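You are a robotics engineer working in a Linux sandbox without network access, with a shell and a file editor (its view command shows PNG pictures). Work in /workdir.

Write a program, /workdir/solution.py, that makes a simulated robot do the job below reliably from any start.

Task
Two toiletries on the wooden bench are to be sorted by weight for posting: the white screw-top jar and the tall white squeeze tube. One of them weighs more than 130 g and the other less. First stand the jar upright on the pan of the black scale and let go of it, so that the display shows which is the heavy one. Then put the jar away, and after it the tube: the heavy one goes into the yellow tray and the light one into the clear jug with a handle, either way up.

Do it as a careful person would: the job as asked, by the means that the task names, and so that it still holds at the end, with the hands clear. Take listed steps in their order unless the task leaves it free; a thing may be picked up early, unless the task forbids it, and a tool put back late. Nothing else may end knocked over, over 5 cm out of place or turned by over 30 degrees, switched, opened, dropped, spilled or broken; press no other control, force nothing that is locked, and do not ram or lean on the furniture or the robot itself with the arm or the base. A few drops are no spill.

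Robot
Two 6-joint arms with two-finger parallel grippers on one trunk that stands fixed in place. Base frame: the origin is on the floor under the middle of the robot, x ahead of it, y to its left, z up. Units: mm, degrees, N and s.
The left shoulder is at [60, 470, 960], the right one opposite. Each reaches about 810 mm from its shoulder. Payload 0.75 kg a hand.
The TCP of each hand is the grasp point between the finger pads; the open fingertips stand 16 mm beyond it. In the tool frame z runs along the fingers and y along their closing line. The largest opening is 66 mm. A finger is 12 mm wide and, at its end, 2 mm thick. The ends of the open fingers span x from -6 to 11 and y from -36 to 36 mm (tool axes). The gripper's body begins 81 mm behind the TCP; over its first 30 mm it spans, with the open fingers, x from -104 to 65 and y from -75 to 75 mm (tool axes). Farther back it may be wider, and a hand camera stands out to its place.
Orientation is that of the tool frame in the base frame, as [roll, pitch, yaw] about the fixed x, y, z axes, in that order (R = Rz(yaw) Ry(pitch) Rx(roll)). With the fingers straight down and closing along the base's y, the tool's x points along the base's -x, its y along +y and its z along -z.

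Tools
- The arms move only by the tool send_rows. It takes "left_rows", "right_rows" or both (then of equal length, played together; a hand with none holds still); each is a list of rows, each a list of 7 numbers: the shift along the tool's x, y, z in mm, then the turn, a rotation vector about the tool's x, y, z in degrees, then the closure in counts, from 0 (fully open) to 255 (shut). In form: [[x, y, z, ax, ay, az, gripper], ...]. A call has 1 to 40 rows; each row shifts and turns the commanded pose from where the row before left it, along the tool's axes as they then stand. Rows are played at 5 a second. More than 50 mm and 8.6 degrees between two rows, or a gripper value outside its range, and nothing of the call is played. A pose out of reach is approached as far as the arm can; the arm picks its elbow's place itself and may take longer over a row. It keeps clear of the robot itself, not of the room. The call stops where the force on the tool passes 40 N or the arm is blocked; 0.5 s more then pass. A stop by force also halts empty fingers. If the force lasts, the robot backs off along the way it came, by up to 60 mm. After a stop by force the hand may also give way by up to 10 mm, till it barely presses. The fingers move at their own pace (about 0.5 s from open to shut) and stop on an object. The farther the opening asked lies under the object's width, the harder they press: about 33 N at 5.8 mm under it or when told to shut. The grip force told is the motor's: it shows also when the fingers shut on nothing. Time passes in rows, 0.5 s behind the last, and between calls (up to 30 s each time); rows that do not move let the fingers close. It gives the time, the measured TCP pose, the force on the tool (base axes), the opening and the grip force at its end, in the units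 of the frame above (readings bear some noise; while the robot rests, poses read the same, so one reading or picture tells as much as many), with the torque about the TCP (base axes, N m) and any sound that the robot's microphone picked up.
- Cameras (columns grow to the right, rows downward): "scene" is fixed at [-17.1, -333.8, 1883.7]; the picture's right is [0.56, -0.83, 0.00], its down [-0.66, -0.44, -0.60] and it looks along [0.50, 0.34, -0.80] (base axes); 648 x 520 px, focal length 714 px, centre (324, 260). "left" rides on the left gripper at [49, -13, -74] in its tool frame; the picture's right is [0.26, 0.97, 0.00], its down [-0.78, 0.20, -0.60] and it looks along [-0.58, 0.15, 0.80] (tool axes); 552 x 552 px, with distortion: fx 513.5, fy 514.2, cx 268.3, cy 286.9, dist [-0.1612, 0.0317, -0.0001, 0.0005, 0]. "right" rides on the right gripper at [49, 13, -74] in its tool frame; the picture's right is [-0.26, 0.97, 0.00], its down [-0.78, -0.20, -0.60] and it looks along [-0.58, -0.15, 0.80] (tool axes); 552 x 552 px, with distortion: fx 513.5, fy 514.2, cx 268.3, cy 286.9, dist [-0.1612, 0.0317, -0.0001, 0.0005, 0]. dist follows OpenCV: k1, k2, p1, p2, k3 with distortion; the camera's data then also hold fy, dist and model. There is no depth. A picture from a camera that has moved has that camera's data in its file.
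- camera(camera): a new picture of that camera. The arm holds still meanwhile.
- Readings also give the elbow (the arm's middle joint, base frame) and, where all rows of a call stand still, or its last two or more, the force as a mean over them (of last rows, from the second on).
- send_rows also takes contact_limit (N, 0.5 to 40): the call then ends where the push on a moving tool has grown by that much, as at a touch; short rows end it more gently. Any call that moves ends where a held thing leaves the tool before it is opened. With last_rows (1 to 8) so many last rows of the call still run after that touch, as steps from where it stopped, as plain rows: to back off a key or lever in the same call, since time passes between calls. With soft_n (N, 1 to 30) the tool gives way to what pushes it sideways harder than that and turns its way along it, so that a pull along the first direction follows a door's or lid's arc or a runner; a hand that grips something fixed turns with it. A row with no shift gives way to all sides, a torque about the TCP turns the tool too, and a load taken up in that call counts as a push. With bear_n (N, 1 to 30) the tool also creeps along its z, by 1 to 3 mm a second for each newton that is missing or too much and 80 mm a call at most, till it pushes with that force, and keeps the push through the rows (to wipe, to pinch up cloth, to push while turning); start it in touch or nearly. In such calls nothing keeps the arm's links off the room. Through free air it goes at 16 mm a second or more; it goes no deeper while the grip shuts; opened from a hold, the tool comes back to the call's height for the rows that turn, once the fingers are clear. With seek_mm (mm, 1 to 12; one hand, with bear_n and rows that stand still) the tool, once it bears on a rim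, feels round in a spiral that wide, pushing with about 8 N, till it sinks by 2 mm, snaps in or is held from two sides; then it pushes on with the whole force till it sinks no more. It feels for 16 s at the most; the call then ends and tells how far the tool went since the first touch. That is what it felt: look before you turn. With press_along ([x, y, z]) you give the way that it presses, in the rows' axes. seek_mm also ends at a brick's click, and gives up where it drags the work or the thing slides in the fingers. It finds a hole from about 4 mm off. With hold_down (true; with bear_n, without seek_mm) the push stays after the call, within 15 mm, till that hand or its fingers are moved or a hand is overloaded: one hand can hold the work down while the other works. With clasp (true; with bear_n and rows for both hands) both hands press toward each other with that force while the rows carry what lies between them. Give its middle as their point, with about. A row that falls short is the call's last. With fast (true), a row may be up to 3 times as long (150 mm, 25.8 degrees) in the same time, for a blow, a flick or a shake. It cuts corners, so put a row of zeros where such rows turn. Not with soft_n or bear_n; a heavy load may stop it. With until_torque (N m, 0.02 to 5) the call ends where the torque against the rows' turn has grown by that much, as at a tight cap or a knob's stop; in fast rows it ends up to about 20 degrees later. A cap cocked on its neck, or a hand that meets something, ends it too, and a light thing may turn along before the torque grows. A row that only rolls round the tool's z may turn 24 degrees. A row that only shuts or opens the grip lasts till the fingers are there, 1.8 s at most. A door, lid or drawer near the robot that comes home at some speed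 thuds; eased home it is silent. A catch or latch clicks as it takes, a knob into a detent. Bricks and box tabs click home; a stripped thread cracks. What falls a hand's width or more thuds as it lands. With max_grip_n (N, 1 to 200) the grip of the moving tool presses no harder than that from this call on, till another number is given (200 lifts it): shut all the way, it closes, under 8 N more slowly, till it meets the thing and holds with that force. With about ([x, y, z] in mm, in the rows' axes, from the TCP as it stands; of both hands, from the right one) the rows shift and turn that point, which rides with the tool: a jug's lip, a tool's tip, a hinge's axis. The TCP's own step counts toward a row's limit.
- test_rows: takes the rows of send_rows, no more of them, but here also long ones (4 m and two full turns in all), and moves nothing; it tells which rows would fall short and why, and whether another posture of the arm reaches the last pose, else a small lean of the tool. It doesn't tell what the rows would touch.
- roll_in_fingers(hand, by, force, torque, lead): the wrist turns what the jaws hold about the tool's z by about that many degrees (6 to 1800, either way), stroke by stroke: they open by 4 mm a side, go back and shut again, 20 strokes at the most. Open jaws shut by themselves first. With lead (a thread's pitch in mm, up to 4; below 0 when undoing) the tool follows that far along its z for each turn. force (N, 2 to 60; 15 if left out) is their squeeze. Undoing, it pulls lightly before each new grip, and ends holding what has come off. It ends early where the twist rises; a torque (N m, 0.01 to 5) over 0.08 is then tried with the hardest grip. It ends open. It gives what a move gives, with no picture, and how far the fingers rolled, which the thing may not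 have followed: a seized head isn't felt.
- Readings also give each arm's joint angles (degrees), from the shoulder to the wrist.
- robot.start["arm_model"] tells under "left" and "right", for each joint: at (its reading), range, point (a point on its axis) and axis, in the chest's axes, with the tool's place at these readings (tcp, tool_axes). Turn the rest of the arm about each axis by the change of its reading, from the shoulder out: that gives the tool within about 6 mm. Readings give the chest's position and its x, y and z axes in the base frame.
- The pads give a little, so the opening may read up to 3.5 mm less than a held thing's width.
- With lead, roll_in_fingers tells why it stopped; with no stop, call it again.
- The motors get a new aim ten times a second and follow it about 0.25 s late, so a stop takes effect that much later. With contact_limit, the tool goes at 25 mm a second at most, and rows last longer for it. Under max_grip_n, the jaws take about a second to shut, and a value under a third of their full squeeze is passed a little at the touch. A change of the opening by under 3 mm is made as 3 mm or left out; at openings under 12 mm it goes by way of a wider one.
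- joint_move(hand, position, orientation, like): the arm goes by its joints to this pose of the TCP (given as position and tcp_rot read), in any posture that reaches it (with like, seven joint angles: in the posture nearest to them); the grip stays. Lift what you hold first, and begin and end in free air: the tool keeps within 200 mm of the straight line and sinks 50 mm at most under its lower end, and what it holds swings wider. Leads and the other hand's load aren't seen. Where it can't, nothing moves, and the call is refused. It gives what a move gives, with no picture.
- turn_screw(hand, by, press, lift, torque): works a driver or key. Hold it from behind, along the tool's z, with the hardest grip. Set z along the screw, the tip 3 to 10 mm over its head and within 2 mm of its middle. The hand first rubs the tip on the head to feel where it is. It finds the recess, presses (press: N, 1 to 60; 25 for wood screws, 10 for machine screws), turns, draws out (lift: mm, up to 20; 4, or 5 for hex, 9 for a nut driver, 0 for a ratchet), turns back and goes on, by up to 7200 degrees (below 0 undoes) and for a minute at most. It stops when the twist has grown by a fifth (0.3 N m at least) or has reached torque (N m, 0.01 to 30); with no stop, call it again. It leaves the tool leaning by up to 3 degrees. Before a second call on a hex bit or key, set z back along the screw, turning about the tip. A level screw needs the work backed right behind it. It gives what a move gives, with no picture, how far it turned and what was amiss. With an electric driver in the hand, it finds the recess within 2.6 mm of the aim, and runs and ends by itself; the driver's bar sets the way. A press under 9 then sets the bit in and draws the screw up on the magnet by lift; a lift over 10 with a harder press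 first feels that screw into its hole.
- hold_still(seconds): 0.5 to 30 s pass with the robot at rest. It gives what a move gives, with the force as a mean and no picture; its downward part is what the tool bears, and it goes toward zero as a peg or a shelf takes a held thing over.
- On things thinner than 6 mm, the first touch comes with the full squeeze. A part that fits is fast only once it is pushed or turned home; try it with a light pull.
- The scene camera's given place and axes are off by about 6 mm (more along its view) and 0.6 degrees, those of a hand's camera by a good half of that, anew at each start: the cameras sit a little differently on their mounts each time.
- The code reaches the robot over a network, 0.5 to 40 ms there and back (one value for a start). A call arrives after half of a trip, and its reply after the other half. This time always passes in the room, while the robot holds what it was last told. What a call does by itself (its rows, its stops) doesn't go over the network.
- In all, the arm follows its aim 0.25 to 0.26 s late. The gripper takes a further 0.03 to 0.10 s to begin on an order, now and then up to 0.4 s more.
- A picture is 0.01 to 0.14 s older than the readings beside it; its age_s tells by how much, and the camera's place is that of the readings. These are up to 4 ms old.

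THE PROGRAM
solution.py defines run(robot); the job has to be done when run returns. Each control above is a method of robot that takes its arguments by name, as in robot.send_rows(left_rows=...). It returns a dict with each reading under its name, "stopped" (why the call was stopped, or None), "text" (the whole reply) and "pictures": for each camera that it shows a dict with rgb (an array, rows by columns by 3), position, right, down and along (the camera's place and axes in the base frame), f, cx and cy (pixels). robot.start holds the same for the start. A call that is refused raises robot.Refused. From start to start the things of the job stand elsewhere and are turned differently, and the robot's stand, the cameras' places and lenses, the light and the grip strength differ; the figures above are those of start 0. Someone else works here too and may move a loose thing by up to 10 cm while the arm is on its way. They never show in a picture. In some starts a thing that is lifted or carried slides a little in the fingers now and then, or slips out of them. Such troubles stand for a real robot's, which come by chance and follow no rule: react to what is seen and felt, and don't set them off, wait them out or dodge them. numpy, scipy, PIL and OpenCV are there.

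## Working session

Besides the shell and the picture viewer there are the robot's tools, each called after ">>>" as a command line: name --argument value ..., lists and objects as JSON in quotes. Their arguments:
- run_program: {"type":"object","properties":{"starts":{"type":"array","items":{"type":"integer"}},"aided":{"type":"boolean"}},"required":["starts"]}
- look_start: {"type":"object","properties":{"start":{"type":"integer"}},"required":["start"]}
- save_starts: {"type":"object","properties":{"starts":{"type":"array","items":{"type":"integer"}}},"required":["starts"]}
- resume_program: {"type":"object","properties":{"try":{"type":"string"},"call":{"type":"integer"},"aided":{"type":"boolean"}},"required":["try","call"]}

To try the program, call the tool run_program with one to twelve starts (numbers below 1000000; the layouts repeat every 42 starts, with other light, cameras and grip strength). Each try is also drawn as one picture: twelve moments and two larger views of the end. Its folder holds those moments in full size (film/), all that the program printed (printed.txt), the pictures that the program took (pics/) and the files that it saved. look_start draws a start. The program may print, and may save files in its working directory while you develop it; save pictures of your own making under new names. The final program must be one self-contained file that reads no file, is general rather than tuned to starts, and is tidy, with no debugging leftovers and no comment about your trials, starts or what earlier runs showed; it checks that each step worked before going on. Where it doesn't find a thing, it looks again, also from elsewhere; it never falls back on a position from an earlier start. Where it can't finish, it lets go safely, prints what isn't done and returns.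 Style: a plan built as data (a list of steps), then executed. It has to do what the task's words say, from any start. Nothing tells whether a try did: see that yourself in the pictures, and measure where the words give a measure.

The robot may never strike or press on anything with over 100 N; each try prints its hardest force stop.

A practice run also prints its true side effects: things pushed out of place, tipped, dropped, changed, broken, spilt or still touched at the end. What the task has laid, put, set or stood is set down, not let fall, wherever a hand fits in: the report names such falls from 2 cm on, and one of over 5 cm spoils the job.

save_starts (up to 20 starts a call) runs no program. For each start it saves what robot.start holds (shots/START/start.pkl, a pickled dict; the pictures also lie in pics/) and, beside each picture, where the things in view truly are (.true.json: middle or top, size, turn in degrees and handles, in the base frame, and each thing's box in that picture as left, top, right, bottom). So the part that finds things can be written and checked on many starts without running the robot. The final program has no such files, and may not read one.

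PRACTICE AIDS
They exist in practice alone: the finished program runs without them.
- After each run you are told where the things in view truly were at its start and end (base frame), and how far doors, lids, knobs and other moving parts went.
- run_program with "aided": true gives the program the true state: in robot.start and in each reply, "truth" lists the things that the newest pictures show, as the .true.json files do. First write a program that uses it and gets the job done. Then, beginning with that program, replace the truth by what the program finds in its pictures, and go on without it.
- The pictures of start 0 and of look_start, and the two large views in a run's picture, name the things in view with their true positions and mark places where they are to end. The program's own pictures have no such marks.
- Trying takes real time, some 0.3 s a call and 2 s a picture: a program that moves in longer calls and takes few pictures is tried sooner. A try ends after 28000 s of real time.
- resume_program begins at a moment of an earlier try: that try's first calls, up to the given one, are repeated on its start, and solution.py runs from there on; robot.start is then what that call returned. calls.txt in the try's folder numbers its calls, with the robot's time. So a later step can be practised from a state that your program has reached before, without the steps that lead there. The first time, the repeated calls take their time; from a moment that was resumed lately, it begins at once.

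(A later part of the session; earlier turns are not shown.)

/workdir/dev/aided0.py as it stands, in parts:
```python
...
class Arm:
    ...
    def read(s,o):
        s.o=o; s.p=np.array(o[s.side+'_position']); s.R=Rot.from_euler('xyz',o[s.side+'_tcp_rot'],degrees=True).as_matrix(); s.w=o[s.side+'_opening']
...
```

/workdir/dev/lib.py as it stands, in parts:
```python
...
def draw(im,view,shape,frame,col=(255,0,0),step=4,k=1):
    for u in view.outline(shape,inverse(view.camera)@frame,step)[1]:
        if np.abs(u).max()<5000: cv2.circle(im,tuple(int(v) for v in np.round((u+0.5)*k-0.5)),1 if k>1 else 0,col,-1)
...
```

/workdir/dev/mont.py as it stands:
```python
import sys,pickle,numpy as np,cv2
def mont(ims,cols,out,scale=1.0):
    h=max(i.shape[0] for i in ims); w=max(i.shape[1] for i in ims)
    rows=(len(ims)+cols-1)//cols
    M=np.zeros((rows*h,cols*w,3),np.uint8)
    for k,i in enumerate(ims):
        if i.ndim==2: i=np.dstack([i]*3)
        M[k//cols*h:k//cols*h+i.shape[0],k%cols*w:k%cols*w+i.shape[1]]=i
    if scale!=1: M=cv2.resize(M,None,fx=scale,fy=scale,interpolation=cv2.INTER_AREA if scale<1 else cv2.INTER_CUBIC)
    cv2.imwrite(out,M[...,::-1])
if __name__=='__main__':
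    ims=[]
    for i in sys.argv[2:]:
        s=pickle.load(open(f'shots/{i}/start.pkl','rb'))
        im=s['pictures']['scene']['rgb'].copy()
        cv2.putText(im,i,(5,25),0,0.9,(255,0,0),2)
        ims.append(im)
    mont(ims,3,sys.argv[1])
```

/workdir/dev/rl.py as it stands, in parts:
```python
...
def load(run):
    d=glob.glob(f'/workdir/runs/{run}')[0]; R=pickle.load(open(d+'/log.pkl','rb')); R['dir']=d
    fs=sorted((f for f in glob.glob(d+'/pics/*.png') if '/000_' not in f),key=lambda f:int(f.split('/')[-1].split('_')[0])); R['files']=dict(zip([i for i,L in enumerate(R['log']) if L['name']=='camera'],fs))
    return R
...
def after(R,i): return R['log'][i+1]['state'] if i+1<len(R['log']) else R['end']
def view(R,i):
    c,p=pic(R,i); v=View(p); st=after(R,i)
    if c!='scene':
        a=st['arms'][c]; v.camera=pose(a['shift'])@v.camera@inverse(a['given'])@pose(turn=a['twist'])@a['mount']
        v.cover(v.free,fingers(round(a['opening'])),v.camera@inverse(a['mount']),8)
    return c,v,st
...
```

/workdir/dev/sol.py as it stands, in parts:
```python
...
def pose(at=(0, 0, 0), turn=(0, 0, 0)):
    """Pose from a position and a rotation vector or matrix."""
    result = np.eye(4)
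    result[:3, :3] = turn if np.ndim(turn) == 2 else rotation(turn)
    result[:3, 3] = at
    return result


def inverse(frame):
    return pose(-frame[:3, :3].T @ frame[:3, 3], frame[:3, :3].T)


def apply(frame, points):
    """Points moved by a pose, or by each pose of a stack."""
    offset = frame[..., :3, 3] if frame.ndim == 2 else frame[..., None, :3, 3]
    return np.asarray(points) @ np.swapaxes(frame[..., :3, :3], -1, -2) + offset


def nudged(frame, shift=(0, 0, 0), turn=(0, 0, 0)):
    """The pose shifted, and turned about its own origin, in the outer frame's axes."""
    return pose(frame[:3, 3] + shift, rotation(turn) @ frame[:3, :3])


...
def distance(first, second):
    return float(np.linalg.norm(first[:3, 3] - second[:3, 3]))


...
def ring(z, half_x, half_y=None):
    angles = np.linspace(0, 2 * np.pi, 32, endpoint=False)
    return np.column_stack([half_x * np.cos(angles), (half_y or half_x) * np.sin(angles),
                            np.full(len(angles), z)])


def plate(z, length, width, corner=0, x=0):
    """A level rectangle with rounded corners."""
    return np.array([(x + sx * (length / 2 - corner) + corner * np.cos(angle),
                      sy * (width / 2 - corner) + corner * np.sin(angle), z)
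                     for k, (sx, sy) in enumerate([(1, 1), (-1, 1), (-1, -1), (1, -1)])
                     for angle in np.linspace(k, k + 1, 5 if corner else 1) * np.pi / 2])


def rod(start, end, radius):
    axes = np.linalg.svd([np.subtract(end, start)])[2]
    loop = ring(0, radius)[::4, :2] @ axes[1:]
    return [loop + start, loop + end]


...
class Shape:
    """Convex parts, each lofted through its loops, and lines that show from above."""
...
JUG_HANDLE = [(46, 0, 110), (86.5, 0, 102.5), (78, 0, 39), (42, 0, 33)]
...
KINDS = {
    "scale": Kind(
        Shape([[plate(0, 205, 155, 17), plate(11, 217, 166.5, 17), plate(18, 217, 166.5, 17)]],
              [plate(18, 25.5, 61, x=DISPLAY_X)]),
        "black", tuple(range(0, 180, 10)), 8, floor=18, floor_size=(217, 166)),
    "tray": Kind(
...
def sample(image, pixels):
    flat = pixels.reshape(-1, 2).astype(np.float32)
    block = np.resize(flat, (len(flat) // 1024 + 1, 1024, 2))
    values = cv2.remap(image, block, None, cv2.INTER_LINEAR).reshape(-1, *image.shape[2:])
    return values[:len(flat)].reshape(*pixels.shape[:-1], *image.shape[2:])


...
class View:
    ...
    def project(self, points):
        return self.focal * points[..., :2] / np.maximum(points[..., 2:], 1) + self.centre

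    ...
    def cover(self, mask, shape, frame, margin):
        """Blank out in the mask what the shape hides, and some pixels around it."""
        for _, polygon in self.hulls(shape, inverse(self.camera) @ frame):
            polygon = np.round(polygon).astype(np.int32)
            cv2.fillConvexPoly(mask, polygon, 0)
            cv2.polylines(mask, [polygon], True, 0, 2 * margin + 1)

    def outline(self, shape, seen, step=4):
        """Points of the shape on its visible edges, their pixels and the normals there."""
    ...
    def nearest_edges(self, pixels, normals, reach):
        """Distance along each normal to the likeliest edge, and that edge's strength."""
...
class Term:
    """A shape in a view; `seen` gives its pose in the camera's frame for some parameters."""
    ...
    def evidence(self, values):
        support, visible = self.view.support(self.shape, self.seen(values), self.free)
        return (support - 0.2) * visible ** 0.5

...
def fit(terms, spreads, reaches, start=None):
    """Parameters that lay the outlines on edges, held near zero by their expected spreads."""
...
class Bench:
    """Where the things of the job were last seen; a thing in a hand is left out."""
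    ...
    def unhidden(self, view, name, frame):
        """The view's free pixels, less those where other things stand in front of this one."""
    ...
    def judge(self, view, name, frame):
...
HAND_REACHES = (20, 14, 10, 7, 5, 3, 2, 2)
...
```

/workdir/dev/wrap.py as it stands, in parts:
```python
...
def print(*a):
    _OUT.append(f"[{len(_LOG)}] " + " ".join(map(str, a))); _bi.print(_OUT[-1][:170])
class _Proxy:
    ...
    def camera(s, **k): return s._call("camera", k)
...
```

View /workdir/dev/m1.png

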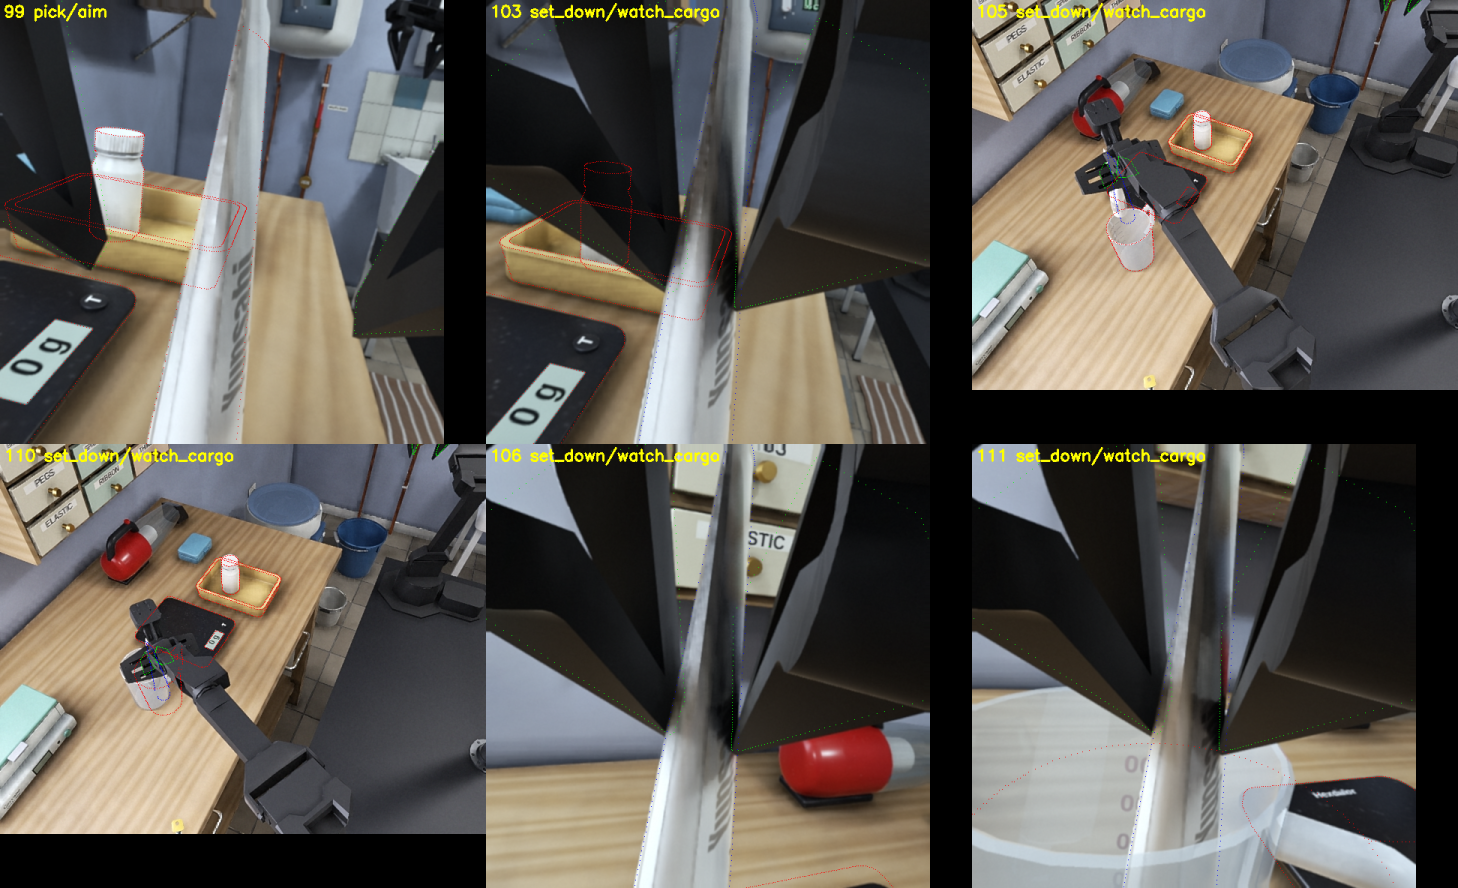

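```bash
cd /workdir && cat dev/lib.py && cat src/45_display.py | tail -62; python3 - <<'P'
import sys; sys.path.insert(0,'dev')
from rl import *
R=load('008_start1')
print(R['log'][2]['reply']['truth'])
P
```

```text
import glob,pickle,json,sys,time,numpy as np,cv2
sys.path.insert(0,'/workdir/dev')
from mont import mont
from v0 import true_poses
np.set_printoptions(precision=2,suppress=True,linewidth=200)
src=''.join(open(f).read() for f in sorted(glob.glob('/workdir/src/*.py')))
open('/workdir/dev/sol.py','w').write(src)
from sol import *
def draw(im,view,shape,frame,col=(255,0,0),step=4,k=1):
    for u in view.outline(shape,inverse(view.camera)@frame,step)[1]:
        if np.abs(u).max()<5000: cv2.circle(im,tuple(int(v) for v in np.round((u+0.5)*k-0.5)),1 if k>1 else 0,col,-1)
def start(i):
    s=pickle.load(open(f'/workdir/shots/{i}/start.pkl','rb')); T=true_poses(json.load(open(f'/workdir/shots/{i}/pics/000_scene.true.json'))['things'])
    nom=dict(jar=(410,-50,0),tube=(400,90,90),scale=(580,20,0),jug=(520,220,-90),tray=(520,-180,0))
    n=next(iter(T)); off=np.round((T[n][:2,3]-nom[n][:2])/10)*10
    return s,{k:pose([v[0]+off[0],v[1]+off[1],900],(0,0,v[2])) for k,v in nom.items()},set(T)
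    ink[:len(rows)] = [[".+#".index(mark) / 2 for mark in row] for row in rows]
    return cv2.resize(ink, None, fx=2, fy=2)


@lru_cache(maxsize=None)
def display_faces():
    """The display's ink for each weight from 0 to 999 g."""
    glyphs = {letter: glyph(letter) for letter in "0123456789g"}
    glyphs[" "] = np.zeros((38, 12), np.float32)
    height, width = (round(4 * half) for half in DISPLAY_HALF)
    faces = []
    for grams in range(1000):
        text = np.hstack([glyphs[letter] for letter in f"{grams} g"])
        wide, tall = (1.025, 1.0) if grams > 99 else (1.1, 1.07)
        placing = np.array([[wide, 0, (width - wide * text.shape[1]) / 2],
                            [0, tall, (height - tall * text.shape[0]) / 2]])
        faces.append(cv2.warpAffine(text, placing, (width, height)))
    return faces


def standardised(images):
    """The images as unit vectors, less their slow changes of brightness."""
    rows = np.array([(image - cv2.blur(image, (31, 31))).ravel() for image in images])
    rows -= rows.mean(1, keepdims=True)
    return rows / (np.linalg.norm(rows, axis=1, keepdims=True) + 1e-6)


def read_display(view, scale, free):
    """The grams shown, or None unless it is clear on which side of the limit they are."""
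    height, width = display_faces()[0].shape
    down, right = np.mgrid[:height + 2 * DISPLAY_SLACK, :width + 2 * DISPLAY_SLACK] / 2
    face = np.dstack([DISPLAY_X + down.mean() - down, right.mean() - right,
                      np.full(down.shape, KINDS["scale"].floor)])
    pixels = view.project(apply(inverse(view.camera) @ scale, face))
    if sample(free, pixels).mean() < 0.97:
        return None
    light = sample(view.rgb.mean(2), pixels)
    blur_x, blur_y = (0.8 / np.linalg.norm(np.diff(pixels, axis=axis), axis=2).mean() for axis in (1, 0))
    faces = [cv2.GaussianBlur(ink, (0, 0), blur_x, sigmaY=blur_y) for ink in display_faces()]
    known = standardised(faces)
    corners = list(np.ndindex(2 * DISPLAY_SLACK + 1, 2 * DISPLAY_SLACK + 1))
    matches = known @ standardised(-light[y:y + height, x:x + width] for y, x in corners).T
    rough, corner = np.unravel_index(matches.argmax(), matches.shape)
    warp = np.float32([[1, 0, corners[corner][1]], [0, 1, corners[corner][0]]])
    try:
        warp = cv2.findTransformECC(faces[rough], -light, warp, cv2.MOTION_AFFINE)[1]
    except cv2.error:
        return None
    aligned = cv2.warpAffine(-light, warp, (width, height), borderMode=cv2.BORDER_REPLICATE,
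                             flags=cv2.INTER_LINEAR | cv2.WARP_INVERSE_MAP)
    matches = known @ standardised([aligned])[0]
    grams = int(matches.argmax())
    rivals = (np.arange(len(known)) > LIMIT_G) != (grams > LIMIT_G)
    # 1 if the picture differs from a rival just as the best match does, 0 if it is halfway.
    lead = (matches[grams] - matches[rivals]) / (1 - known[rivals] @ known[grams])
    # A number whose first digit is washed out would seem to stand off the middle.
    middle = np.array([width / 2, height / 2])
    is_centred = np.abs(warp @ (*middle, 1) - middle - DISPLAY_SLACK).max() < DISPLAY_SLACK
    is_clear = is_centred and matches[grams] > 0.87 and lead.min() > 0.55
    return grams if is_clear else None


[{'name': 'vitamin jar', 'centre': [410.0, -50.0, 951.0], 'size': [50.0, 50.0, 103.0], 'yaw': 90.0, 'tilt': 0, 'foot_top_z': [900.0, 1003.0]}, {'name': 'dosing scale pan', 'top': [598.0, 20.0, 918.0], 'size': [146.0, 140.0], 'yaw': -90.0}, {'name': 'pocket finds tray inside', 'top': [520.0, -180.0, 904.0], 'size': [176.0, 116.0], 'yaw': -180.0}, {'name': 'hand cream tube', 'centre': [400.0, 90.0, 990.0], 'size': [43.0, 31.0, 180.0], 'yaw': 90.0, 'tilt': 0, 'foot_top_z': [900.0, 1080.0]}, {'name': 'measuring jug', 'centre': [520.0, 198.0, 963.0], 'size': [139.0, 96.0, 125.0], 'yaw': 90.0, 'tilt': 0, 'foot_top_z': [900.0, 1025.0]}, {'name': 'coat button', 'centre': [340.0, 590.0, 902.0], 'size': [24.0, 23.0, 4.0], 'yaw': 90.0, 'tilt': 0, 'foot_top_z': [900.0, 904.0]}, {'name': 'coin', 'centre': [340.0, 520.0, 901.0], 'size': [24.0, 24.0, 2.0], 'yaw': 90.0, 'tilt': 0, 'foot_top_z': [900.0, 902.0]}, {'name': 'door key', 'centre': [340.0, 460.0, 901.0], 'size': [50.0, 23.0, 2.0], 'yaw': 130.0, 'tilt': 0, 'foot_top_z': [900.0, 902.0]}]
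```

```bash
cd /workdir && cat > dev/c1.py <<'P'
from rl import *
NM={'vitamin jar':'jar','hand cream tube':'tube','measuring jug':'jug','pocket finds tray inside':'tray','dosing scale pan':'scale'}
def truths(R):
    """true frames at each call (last known)"""
    cur={}; out=[]
    for x in [dict(reply=R['start'])]+R['log']:
        for t in x['reply'].get('truth',[]):
            n=NM.get(t['name'])
            if not n: continue
            c=np.array(t.get('centre',t.get('top')),float); yaw=t['yaw']
            if n=='jar': f=pose(c-(0,0,51))
            if n=='tube': f=pose(c-(0,0,90),(0,0,yaw))
            if n=='jug': f=pose((c[0],c[1],900),(0,0,yaw-180))@pose((-21.6,0,0))
            if n=='tray': f=pose((c[0],c[1],900),(0,0,yaw+180))
            if n=='scale': f=pose((c[0],c[1],900),(0,0,yaw+90))@pose((-18,0,0))
            cur[n]=(f,t.get('tilt',0),c)
        out.append(dict(cur))
    return out[1:]
def true_cam(R,T,i,names=None):
    c,v,st=view(R,i); A=st['arms'][c]
    fr={n:f for n,(f,tl,_) in T[i].items() if n!=A['cargo'] and tl<2}
    if A['cargo']: v.cover(v.free,KINDS[A['cargo']].shape,v.camera@inverse(A['mount'])@A['in_hand'],8)
    off=np.mean([fr[n][:3,3]-st['frames'][n][:3,3] for n in ('scale','tray')],0)
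    cam=pose(off)@v.camera; B=Bench(); B.frames=fr
    for _ in range(2):
        v.camera=cam
        terms=[Term(v,KINDS[n].shape,lambda x,n=n,cam=cam:inverse(nudged(cam,x[:3],x[3:]))@fr[n],B.unhidden(v,n,fr[n])) for n in fr if names is None or n in names]
        x=fit(terms,[10]*3+[2]*3,HAND_REACHES); cam=nudged(cam,x[:3],x[3:])
    v.camera=cam
    return v,fr,A,[round(t.evidence(x),2) for t in terms],B
if __name__=='__main__':
    ims=[]
    for run,idx in (('008_start1',(84,87,90,95)),):
        R=load(run); T=truths(R)
        for i in idx:
            v,fr,A,ev,B=true_cam(R,T,i-1,('scale','tray','jar','jug')); print(i,list(fr),ev,(v.camera@inverse(A['mount']))[:3,3].round(1),A['hand'][:3,3].round(1))
            im=v.rgb.astype(np.uint8).copy()
            for n,f in fr.items(): draw(im,v,KINDS[n].shape,f,step=1.5)
            ims.append(im[::-1,::-1].copy())
    mont(ims,2,'/workdir/dev/m1.png',1.1)
P
cd dev && python3 c1.py
```

```text
84 ['jar', 'scale', 'tray', 'tube', 'jug'] [0.65, 0.46, 0.48, 0.35] [ 261.9  190.5 1158.3] [ 250.7  199.6 1160.2]
87 ['jar', 'scale', 'tray', 'tube', 'jug'] [0.49, 0.5, 0.36, -0.0] [ 393.9  138.7 1111.3] [ 379.8  149.3 1115.3]
90 ['jar', 'scale', 'tray', 'tube', 'jug'] [0.47, 0.49, 0.15, -0.0] [ 396.7  115.5 1080.4] [ 384.7  125.3 1080.2]
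95 ['jar', 'scale', 'tray', 'tube', 'jug'] [0.37, 0.42, -0.01, -0.0] [ 393.6   83.4 1042.6] [ 380.7   94.3 1042.2]
```

View /workdir/dev/m1.png

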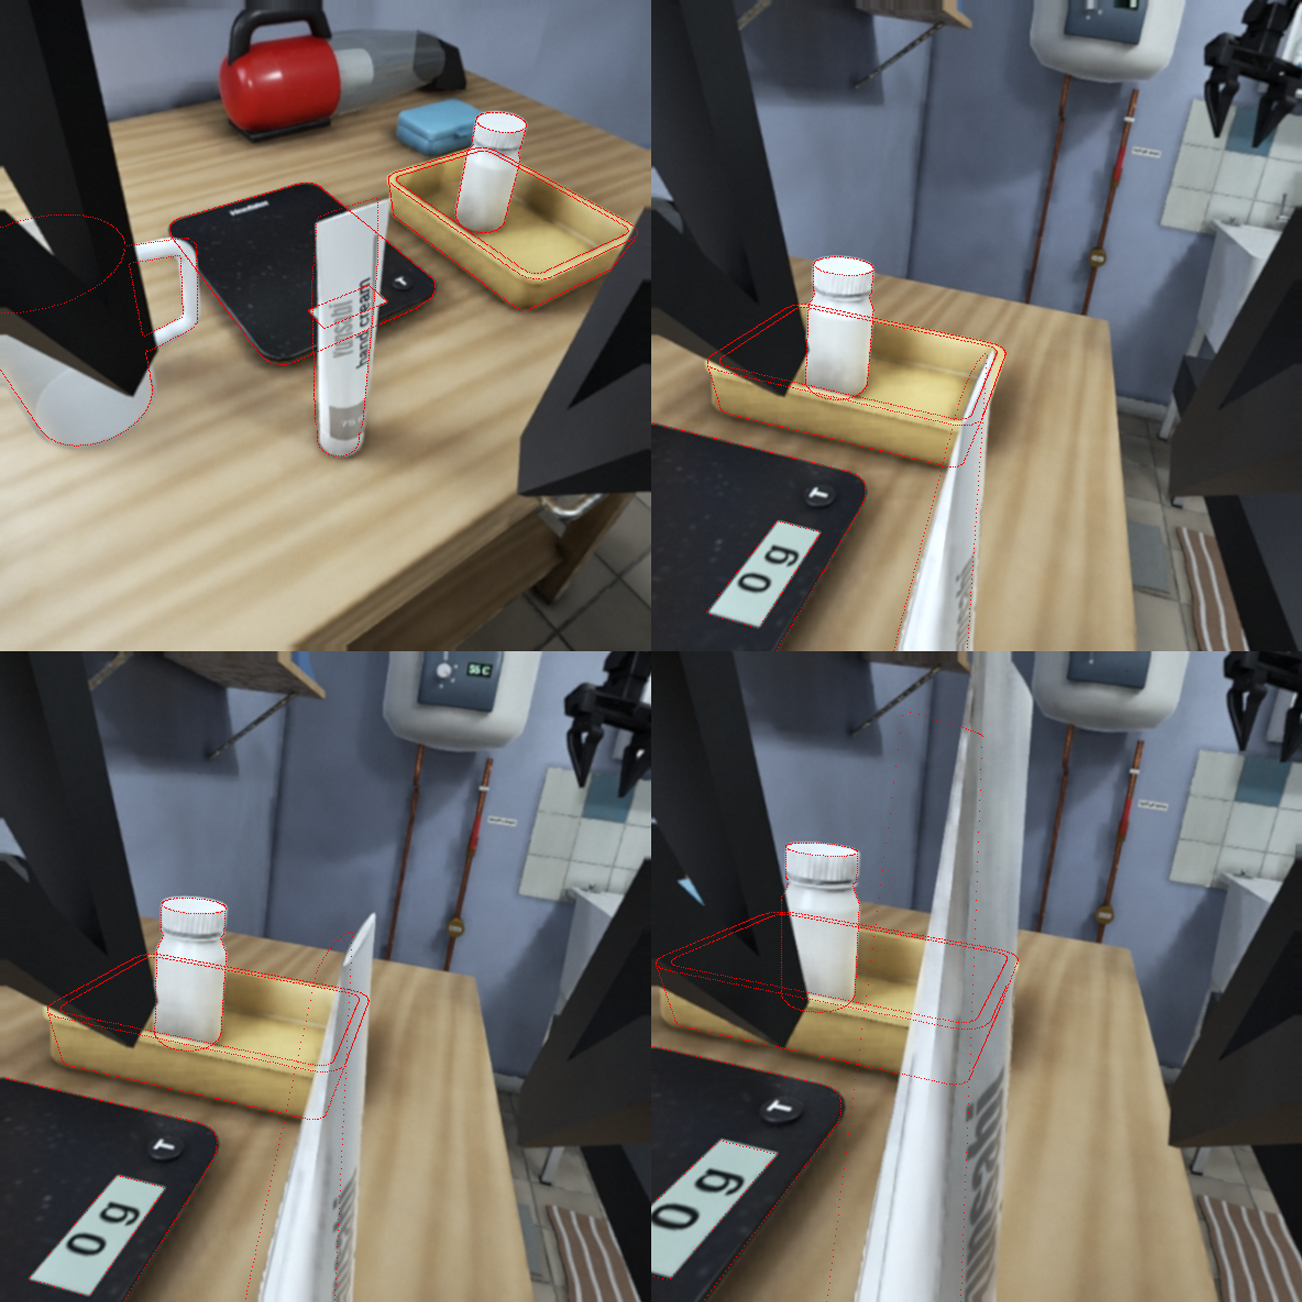

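```bash
cd /workdir && cat > dev/c2.py <<'P'
from c1 import *
from scipy.optimize import least_squares
from scipy.sparse import lil_matrix
P0=dict(t_a0=15.8,t_a1=17.7,t_b1=10.7,t_a2=20,t_b2=5.5,t_a3=21.5,t_b3=1.5,t_z3=170,t_a4=21.5,t_b4=1.2,t_z4=180,t_c=14.3,t_ah=16.5,t_bh=13.5,
 j_r=25,j_z1=71,j_cr=22.4,j_top=105.7,j_z2=86.5,
 s_l0=205,s_w0=155,s_l=217,s_w=166.5,s_c=17,s_z=18,s_dx=-86,s_dl=25.5,s_dw=61,
 y_l0=190,y_w0=129,y_l=206,y_w=146,y_z=40,y_li=190.5,y_wi=131,
 g_r0=39.5,g_r=47.3,g_z=124.5,g_ri=46.8)
keys=list(P0)
def shapes(v):
    p=type('p',(),dict(zip(keys,v)))
    return dict(
     tube=Shape([[ring(21,p.t_a0),ring(55,p.t_ah,p.t_bh),ring(90,p.t_a1,p.t_b1),ring(140,p.t_a2,p.t_b2),ring(p.t_z3,p.t_a3,p.t_b3),ring(p.t_z4,p.t_a4,p.t_b4)],[ring(0,p.t_c),ring(19.5,p.t_c)]]),
     jar=Shape([[ring(0,22),ring(4,p.j_r),ring(p.j_z1,p.j_r),ring(84,19.7)],[ring(p.j_z2,p.j_cr),ring(p.j_top,p.j_cr)]],[ring(p.j_top,p.j_cr)]),
     scale=Shape([[plate(0,p.s_l0,p.s_w0,p.s_c),plate(11,p.s_l,p.s_w,p.s_c),plate(p.s_z,p.s_l,p.s_w,p.s_c)]],[plate(p.s_z,p.s_dl,p.s_dw,x=p.s_dx)]),
     tray=Shape([[plate(0,p.y_l0,p.y_w0,10),plate(p.y_z,p.y_l,p.y_w,18)]],[plate(p.y_z,p.y_l,p.y_w,18),plate(p.y_z,p.y_li,p.y_wi,11)],hollow=True),
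     jug=Shape([[ring(0,p.g_r0),ring(p.g_z,p.g_r)],*(rod(a,b,5.5) for a,b in zip(JUG_HANDLE,JUG_HANDLE[1:]))],[ring(p.g_z,p.g_ri)],hollow=True))
def polys(v,sh,seen):
    out=[]
    for c in sh.corners+list(sh.lines):
        P=apply(seen,c); P=P[P[:,2]>12]
        if len(P)<3: out.append(None); continue
        px=v.project(P); out.append(px[cv2.convexHull(px.astype(np.float32),returnPoints=False).ravel()])
    return out
def sd(poly,px):
    legs=np.roll(poly,-1,0)-poly; n=legs[:,::-1]*(1,-1)/(np.linalg.norm(legs,axis=1)[:,None]+1e-9)
    return (px@n.T-(poly*n).sum(1)).max(1)
V=[]
for run in sys.argv[1:]:
    R=load(run); T=truths(R); last=None
    for i,L in enumerate(R['log']):
        if L['name']!='camera' or L['args']['camera']=='scene': continue
        A=after(R,i)['arms'][L['args']['camera']]
        if A['cargo'] or (last is not None and distance(last,A['hand'])<20): continue
        last=A['hand']
        v,fr,A,ev,B=true_cam(R,T,i); V.append([v,fr,B,run,i+1])
print(len(V))
x=np.array([P0[k] for k in keys],float)
for it,reach in enumerate((14,8,5,3,3)):
    S=shapes(x); D=[]
    for v,fr,B,*_ in V:
        d=[]
        for n,f in fr.items():
            seen=inverse(v.camera)@f; _,px,nr=v.outline(S[n],seen,3); ok=sample(B.unhidden(v,n,f),px)>0 if len(px) else []
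            if np.sum(ok)<5: continue
            px,nr=px[ok],nr[ok]; g,s=v.nearest_edges(px,nr,reach); e=px+nr*g[:,None]
            own=np.array([np.abs(sd(p,px)) if p is not None else np.full(len(px),1e9) for p in polys(v,S[n],seen)]).argmin(0)
            k=s>0.35; d.append((n,e[k],own[k],s[k]))
        D.append(d)
    def res_view(S,j,c):
        v,fr=V[j][:2]; inv=inverse(nudged(v.camera,c[:3],c[3:])); out=[c/np.r_[[10]*3,[3]*3]]
        for n,e,own,s in D[j]:
            P=polys(v,S[n],inv@fr[n]); r=np.zeros(len(e))
            for k in set(own):
                if P[k] is not None: r[own==k]=sd(P[k],e[own==k])
            out.append(r*s)
        return np.concatenate(out)
    C=np.zeros((len(V),6))
    for gn in range(3):
        S=shapes(x); Sd=[shapes(x+0.05*e) for e in np.eye(len(x))]
        H=np.eye(len(x))/1.0; g=-(x-np.array([P0[k] for k in keys]))/1.0*0; parts=[]; tot=[]
        for j in range(len(V)):
            r=res_view(S,j,C[j]); w=1/(1+(r/(0.25*reach))**2); tot.append(np.median(np.abs(r)))
            Js=np.array([(res_view(s,j,C[j])-r)/0.05 for s in Sd]).T; Jc=np.array([(res_view(S,j,C[j]+0.02*e)-r)/0.02 for e in np.eye(6)]).T
            Hc=np.linalg.inv(Jc.T@(w[:,None]*Jc)); Bm=Js.T@(w[:,None]*Jc); gc=-Jc.T@(w*r)
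            H+=Js.T@(w[:,None]*Js)-Bm@Hc@Bm.T; g+=-Js.T@(w*r)-Bm@Hc@gc; parts.append((Hc,Bm,gc))
        dx=np.linalg.solve(H,g); x=x+dx
        for j,(Hc,Bm,gc) in enumerate(parts): C[j]+=Hc@(gc-Bm.T@dx)
    for j in range(len(V)): V[j][0].camera=nudged(V[j][0].camera,C[j,:3],C[j,3:])
    print(reach,np.mean(tot).round(3),flush=True)
print({k:(P0[k],round(a,1)) for k,a in zip(keys,x)})
S=shapes(x); ims=[]
for v,fr,B,run,i in V:
    if run==sys.argv[1] and i>=84 or len(ims)<2:
        im=v.rgb.astype(np.uint8).copy()
        for n,f in fr.items(): draw(im,v,S[n],f,step=1.5)
        ims.append(im[::-1,::-1].copy())
mont(ims[:6],3,'/workdir/dev/m1.png',0.85)
pickle.dump([(run,i,v.camera) for v,fr,B,run,i in V],open('/workdir/dev/cams.pkl','wb'))
P
cd dev && time python3 c2.py 008_start1 008_start2 008_start3 008_start4
```

```text
62
14 0.498
8 0.425
5 0.36
3 0.301
3 0.283
{'t_a0': (15.8, np.float64(15.5)), 't_a1': (17.7, np.float64(12.6)), 't_b1': (10.7, np.float64(11.1)), 't_a2': (20, np.float64(18.9)), 't_b2': (5.5, np.float64(5.8)), 't_a3': (21.5, np.float64(20.6)), 't_b3': (1.5, np.float64(-0.4)), 't_z3': (170, np.float64(167.7)), 't_a4': (21.5, np.float64(19.9)), 't_b4': (1.2, np.float64(0.8)), 't_z4': (180, np.float64(178.9)), 't_c': (14.3, np.float64(14.6)), 't_ah': (16.5, np.float64(14.2)), 't_bh': (13.5, np.float64(13.7)), 'j_r': (25, np.float64(25.3)), 'j_z1': (71, np.float64(67.4)), 'j_cr': (22.4, np.float64(22.6)), 'j_top': (105.7, np.float64(104.4)), 'j_z2': (86.5, np.float64(84.0)), 's_l0': (205, np.float64(197.1)), 's_w0': (155, np.float64(154.4)), 's_l': (217, np.float64(215.4)), 's_w': (166.5, np.float64(166.2)), 's_c': (17, np.float64(15.8)), 's_z': (18, np.float64(16.2)), 's_dx': (-86, np.float64(-85.6)), 's_dl': (25.5, np.float64(24.5)), 's_dw': (61,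 np.float64(60.5)), 'y_l0': (190, np.float64(196.9)), 'y_w0': (129, np.float64(132.9)), 'y_l': (206, np.float64(208.1)), 'y_w': (146, np.float64(148.2)), 'y_z': (40, np.float64(38.1)), 'y_li': (190.5, np.float64(193.5)), 'y_wi': (131, np.float64(134.0)), 'g_r0': (39.5, np.float64(37.8)), 'g_r': (47.3, np.float64(48.0)), 'g_z': (124.5, np.float64(123.8)), 'g_ri': (46.8, np.float64(48.8))}
real	0m39.299s
user	1m3.915s
sys	0m1.461s
```

View /workdir/dev/m1.png

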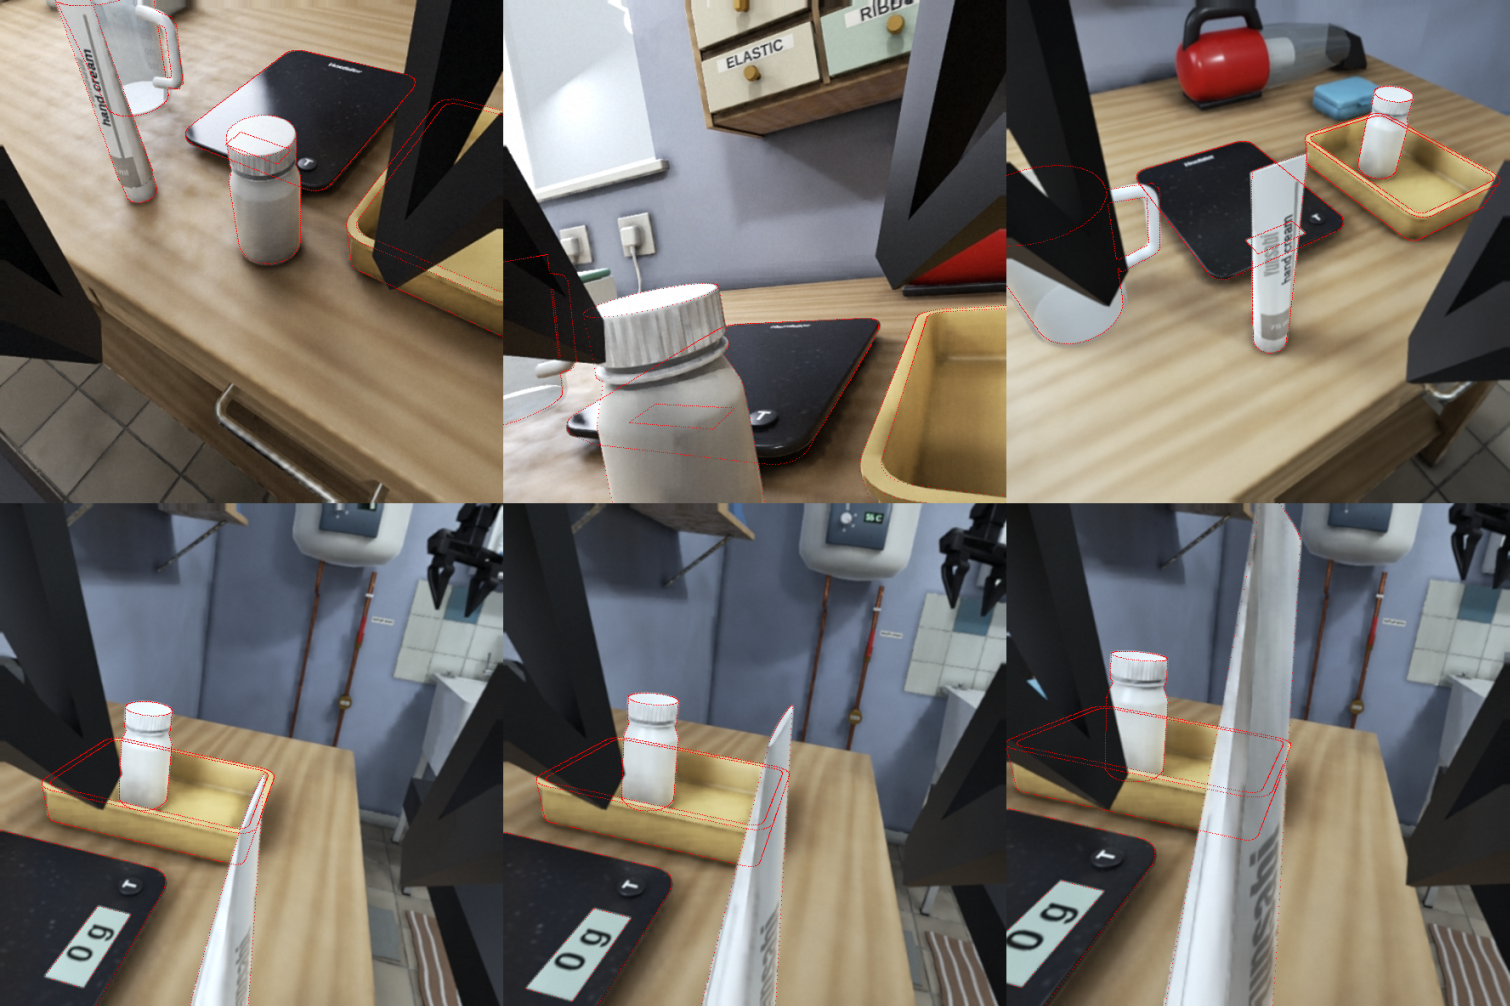

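```bash
cd /workdir/dev && python3 - <<'P'
s=open('c2.py').read()
s=s.replace("v,fr,A,ev,B=true_cam(R,T,i); V.append([v,fr,B,run,i+1])","""v,fr,A,ev,B=true_cam(R,T,i)
        js={n:B.judge(v,n,f) for n,f in fr.items()}
        if all(j.support>0.33 or j.visible<0.12 for n,j in js.items() if n!='tube') and sum(j.visible>0.2 for j in js.values())>1: V.append([v,fr,B,run,i+1])""")
s=s.replace(" g_r0=39.5"," s_ox=0,s_oy=0,y_ox=0,y_oy=0,g_oy=0,g_r0=39.5").replace("        return dict(\n","")
s=s.replace("    return dict(\n     tube","    D=dict(\n     tube").replace("[ring(p.g_z,p.g_ri)],hollow=True))\n","""[ring(p.g_z,p.g_ri)],hollow=True))
    for n,o in (('scale',(p.s_ox,p.s_oy,0)),('tray',(p.y_ox,p.y_oy,0)),('jug',(p.g_oy,0,0))):
        D[n]=Shape([[l+o for l in part] for part in D[n].parts],[l+o for l in D[n].lines],D[n].hollow)
    return D
""")
s=s.replace("ring(55,p.t_ah,p.t_bh),ring(90,p.t_a1,p.t_b1),ring(140,p.t_a2,p.t_b2)","ring(55,p.t_a0+(p.t_a3-p.t_a0)*34/147,p.t_bh),ring(90,p.t_a0+(p.t_a3-p.t_a0)*69/147,p.t_b1),ring(140,p.t_a0+(p.t_a3-p.t_a0)*119/147,p.t_b2)")
s=s.replace("print({k:(P0[k],round(a,1)) for k,a in zip(keys,x)})","print(' '.join(f'{k}:{P0[k]}>{a:.1f}' for k,a in zip(keys,x)))")
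open('c2.py','w').write(s)
P
time python3 c2.py 008_start1 008_start2 008_start3 008_start4 007_start1
```

```text
99
14 0.556
8 0.502
5 0.406
3 0.327
3 0.301
t_a0:15.8>15.4 t_a1:17.7>17.7 t_b1:10.7>10.9 t_a2:20>20.0 t_b2:5.5>5.8 t_a3:21.5>20.6 t_b3:1.5>0.5 t_z3:170>167.1 t_a4:21.5>19.2 t_b4:1.2>0.7 t_z4:180>179.3 t_c:14.3>14.6 t_ah:16.5>16.5 t_bh:13.5>14.0 j_r:25>25.3 j_z1:71>68.0 j_cr:22.4>22.6 j_top:105.7>104.8 j_z2:86.5>84.4 s_l0:205>198.1 s_w0:155>153.4 s_l:217>213.4 s_w:166.5>165.7 s_c:17>12.3 s_z:18>16.7 s_dx:-86>-86.7 s_dl:25.5>24.4 s_dw:61>60.4 y_l0:190>197.7 y_w0:129>132.9 y_l:206>208.6 y_w:146>149.5 y_z:40>38.4 y_li:190.5>193.8 y_wi:131>135.3 s_ox:0>1.0 s_oy:0>-0.7 y_ox:0>0.5 y_oy:0>-1.1 g_oy:0>0.1 g_r0:39.5>37.7 g_r:47.3>48.6 g_z:124.5>123.9 g_ri:46.8>48.7
real	1m18.634s
user	2m11.468s
sys	0m2.408s
```

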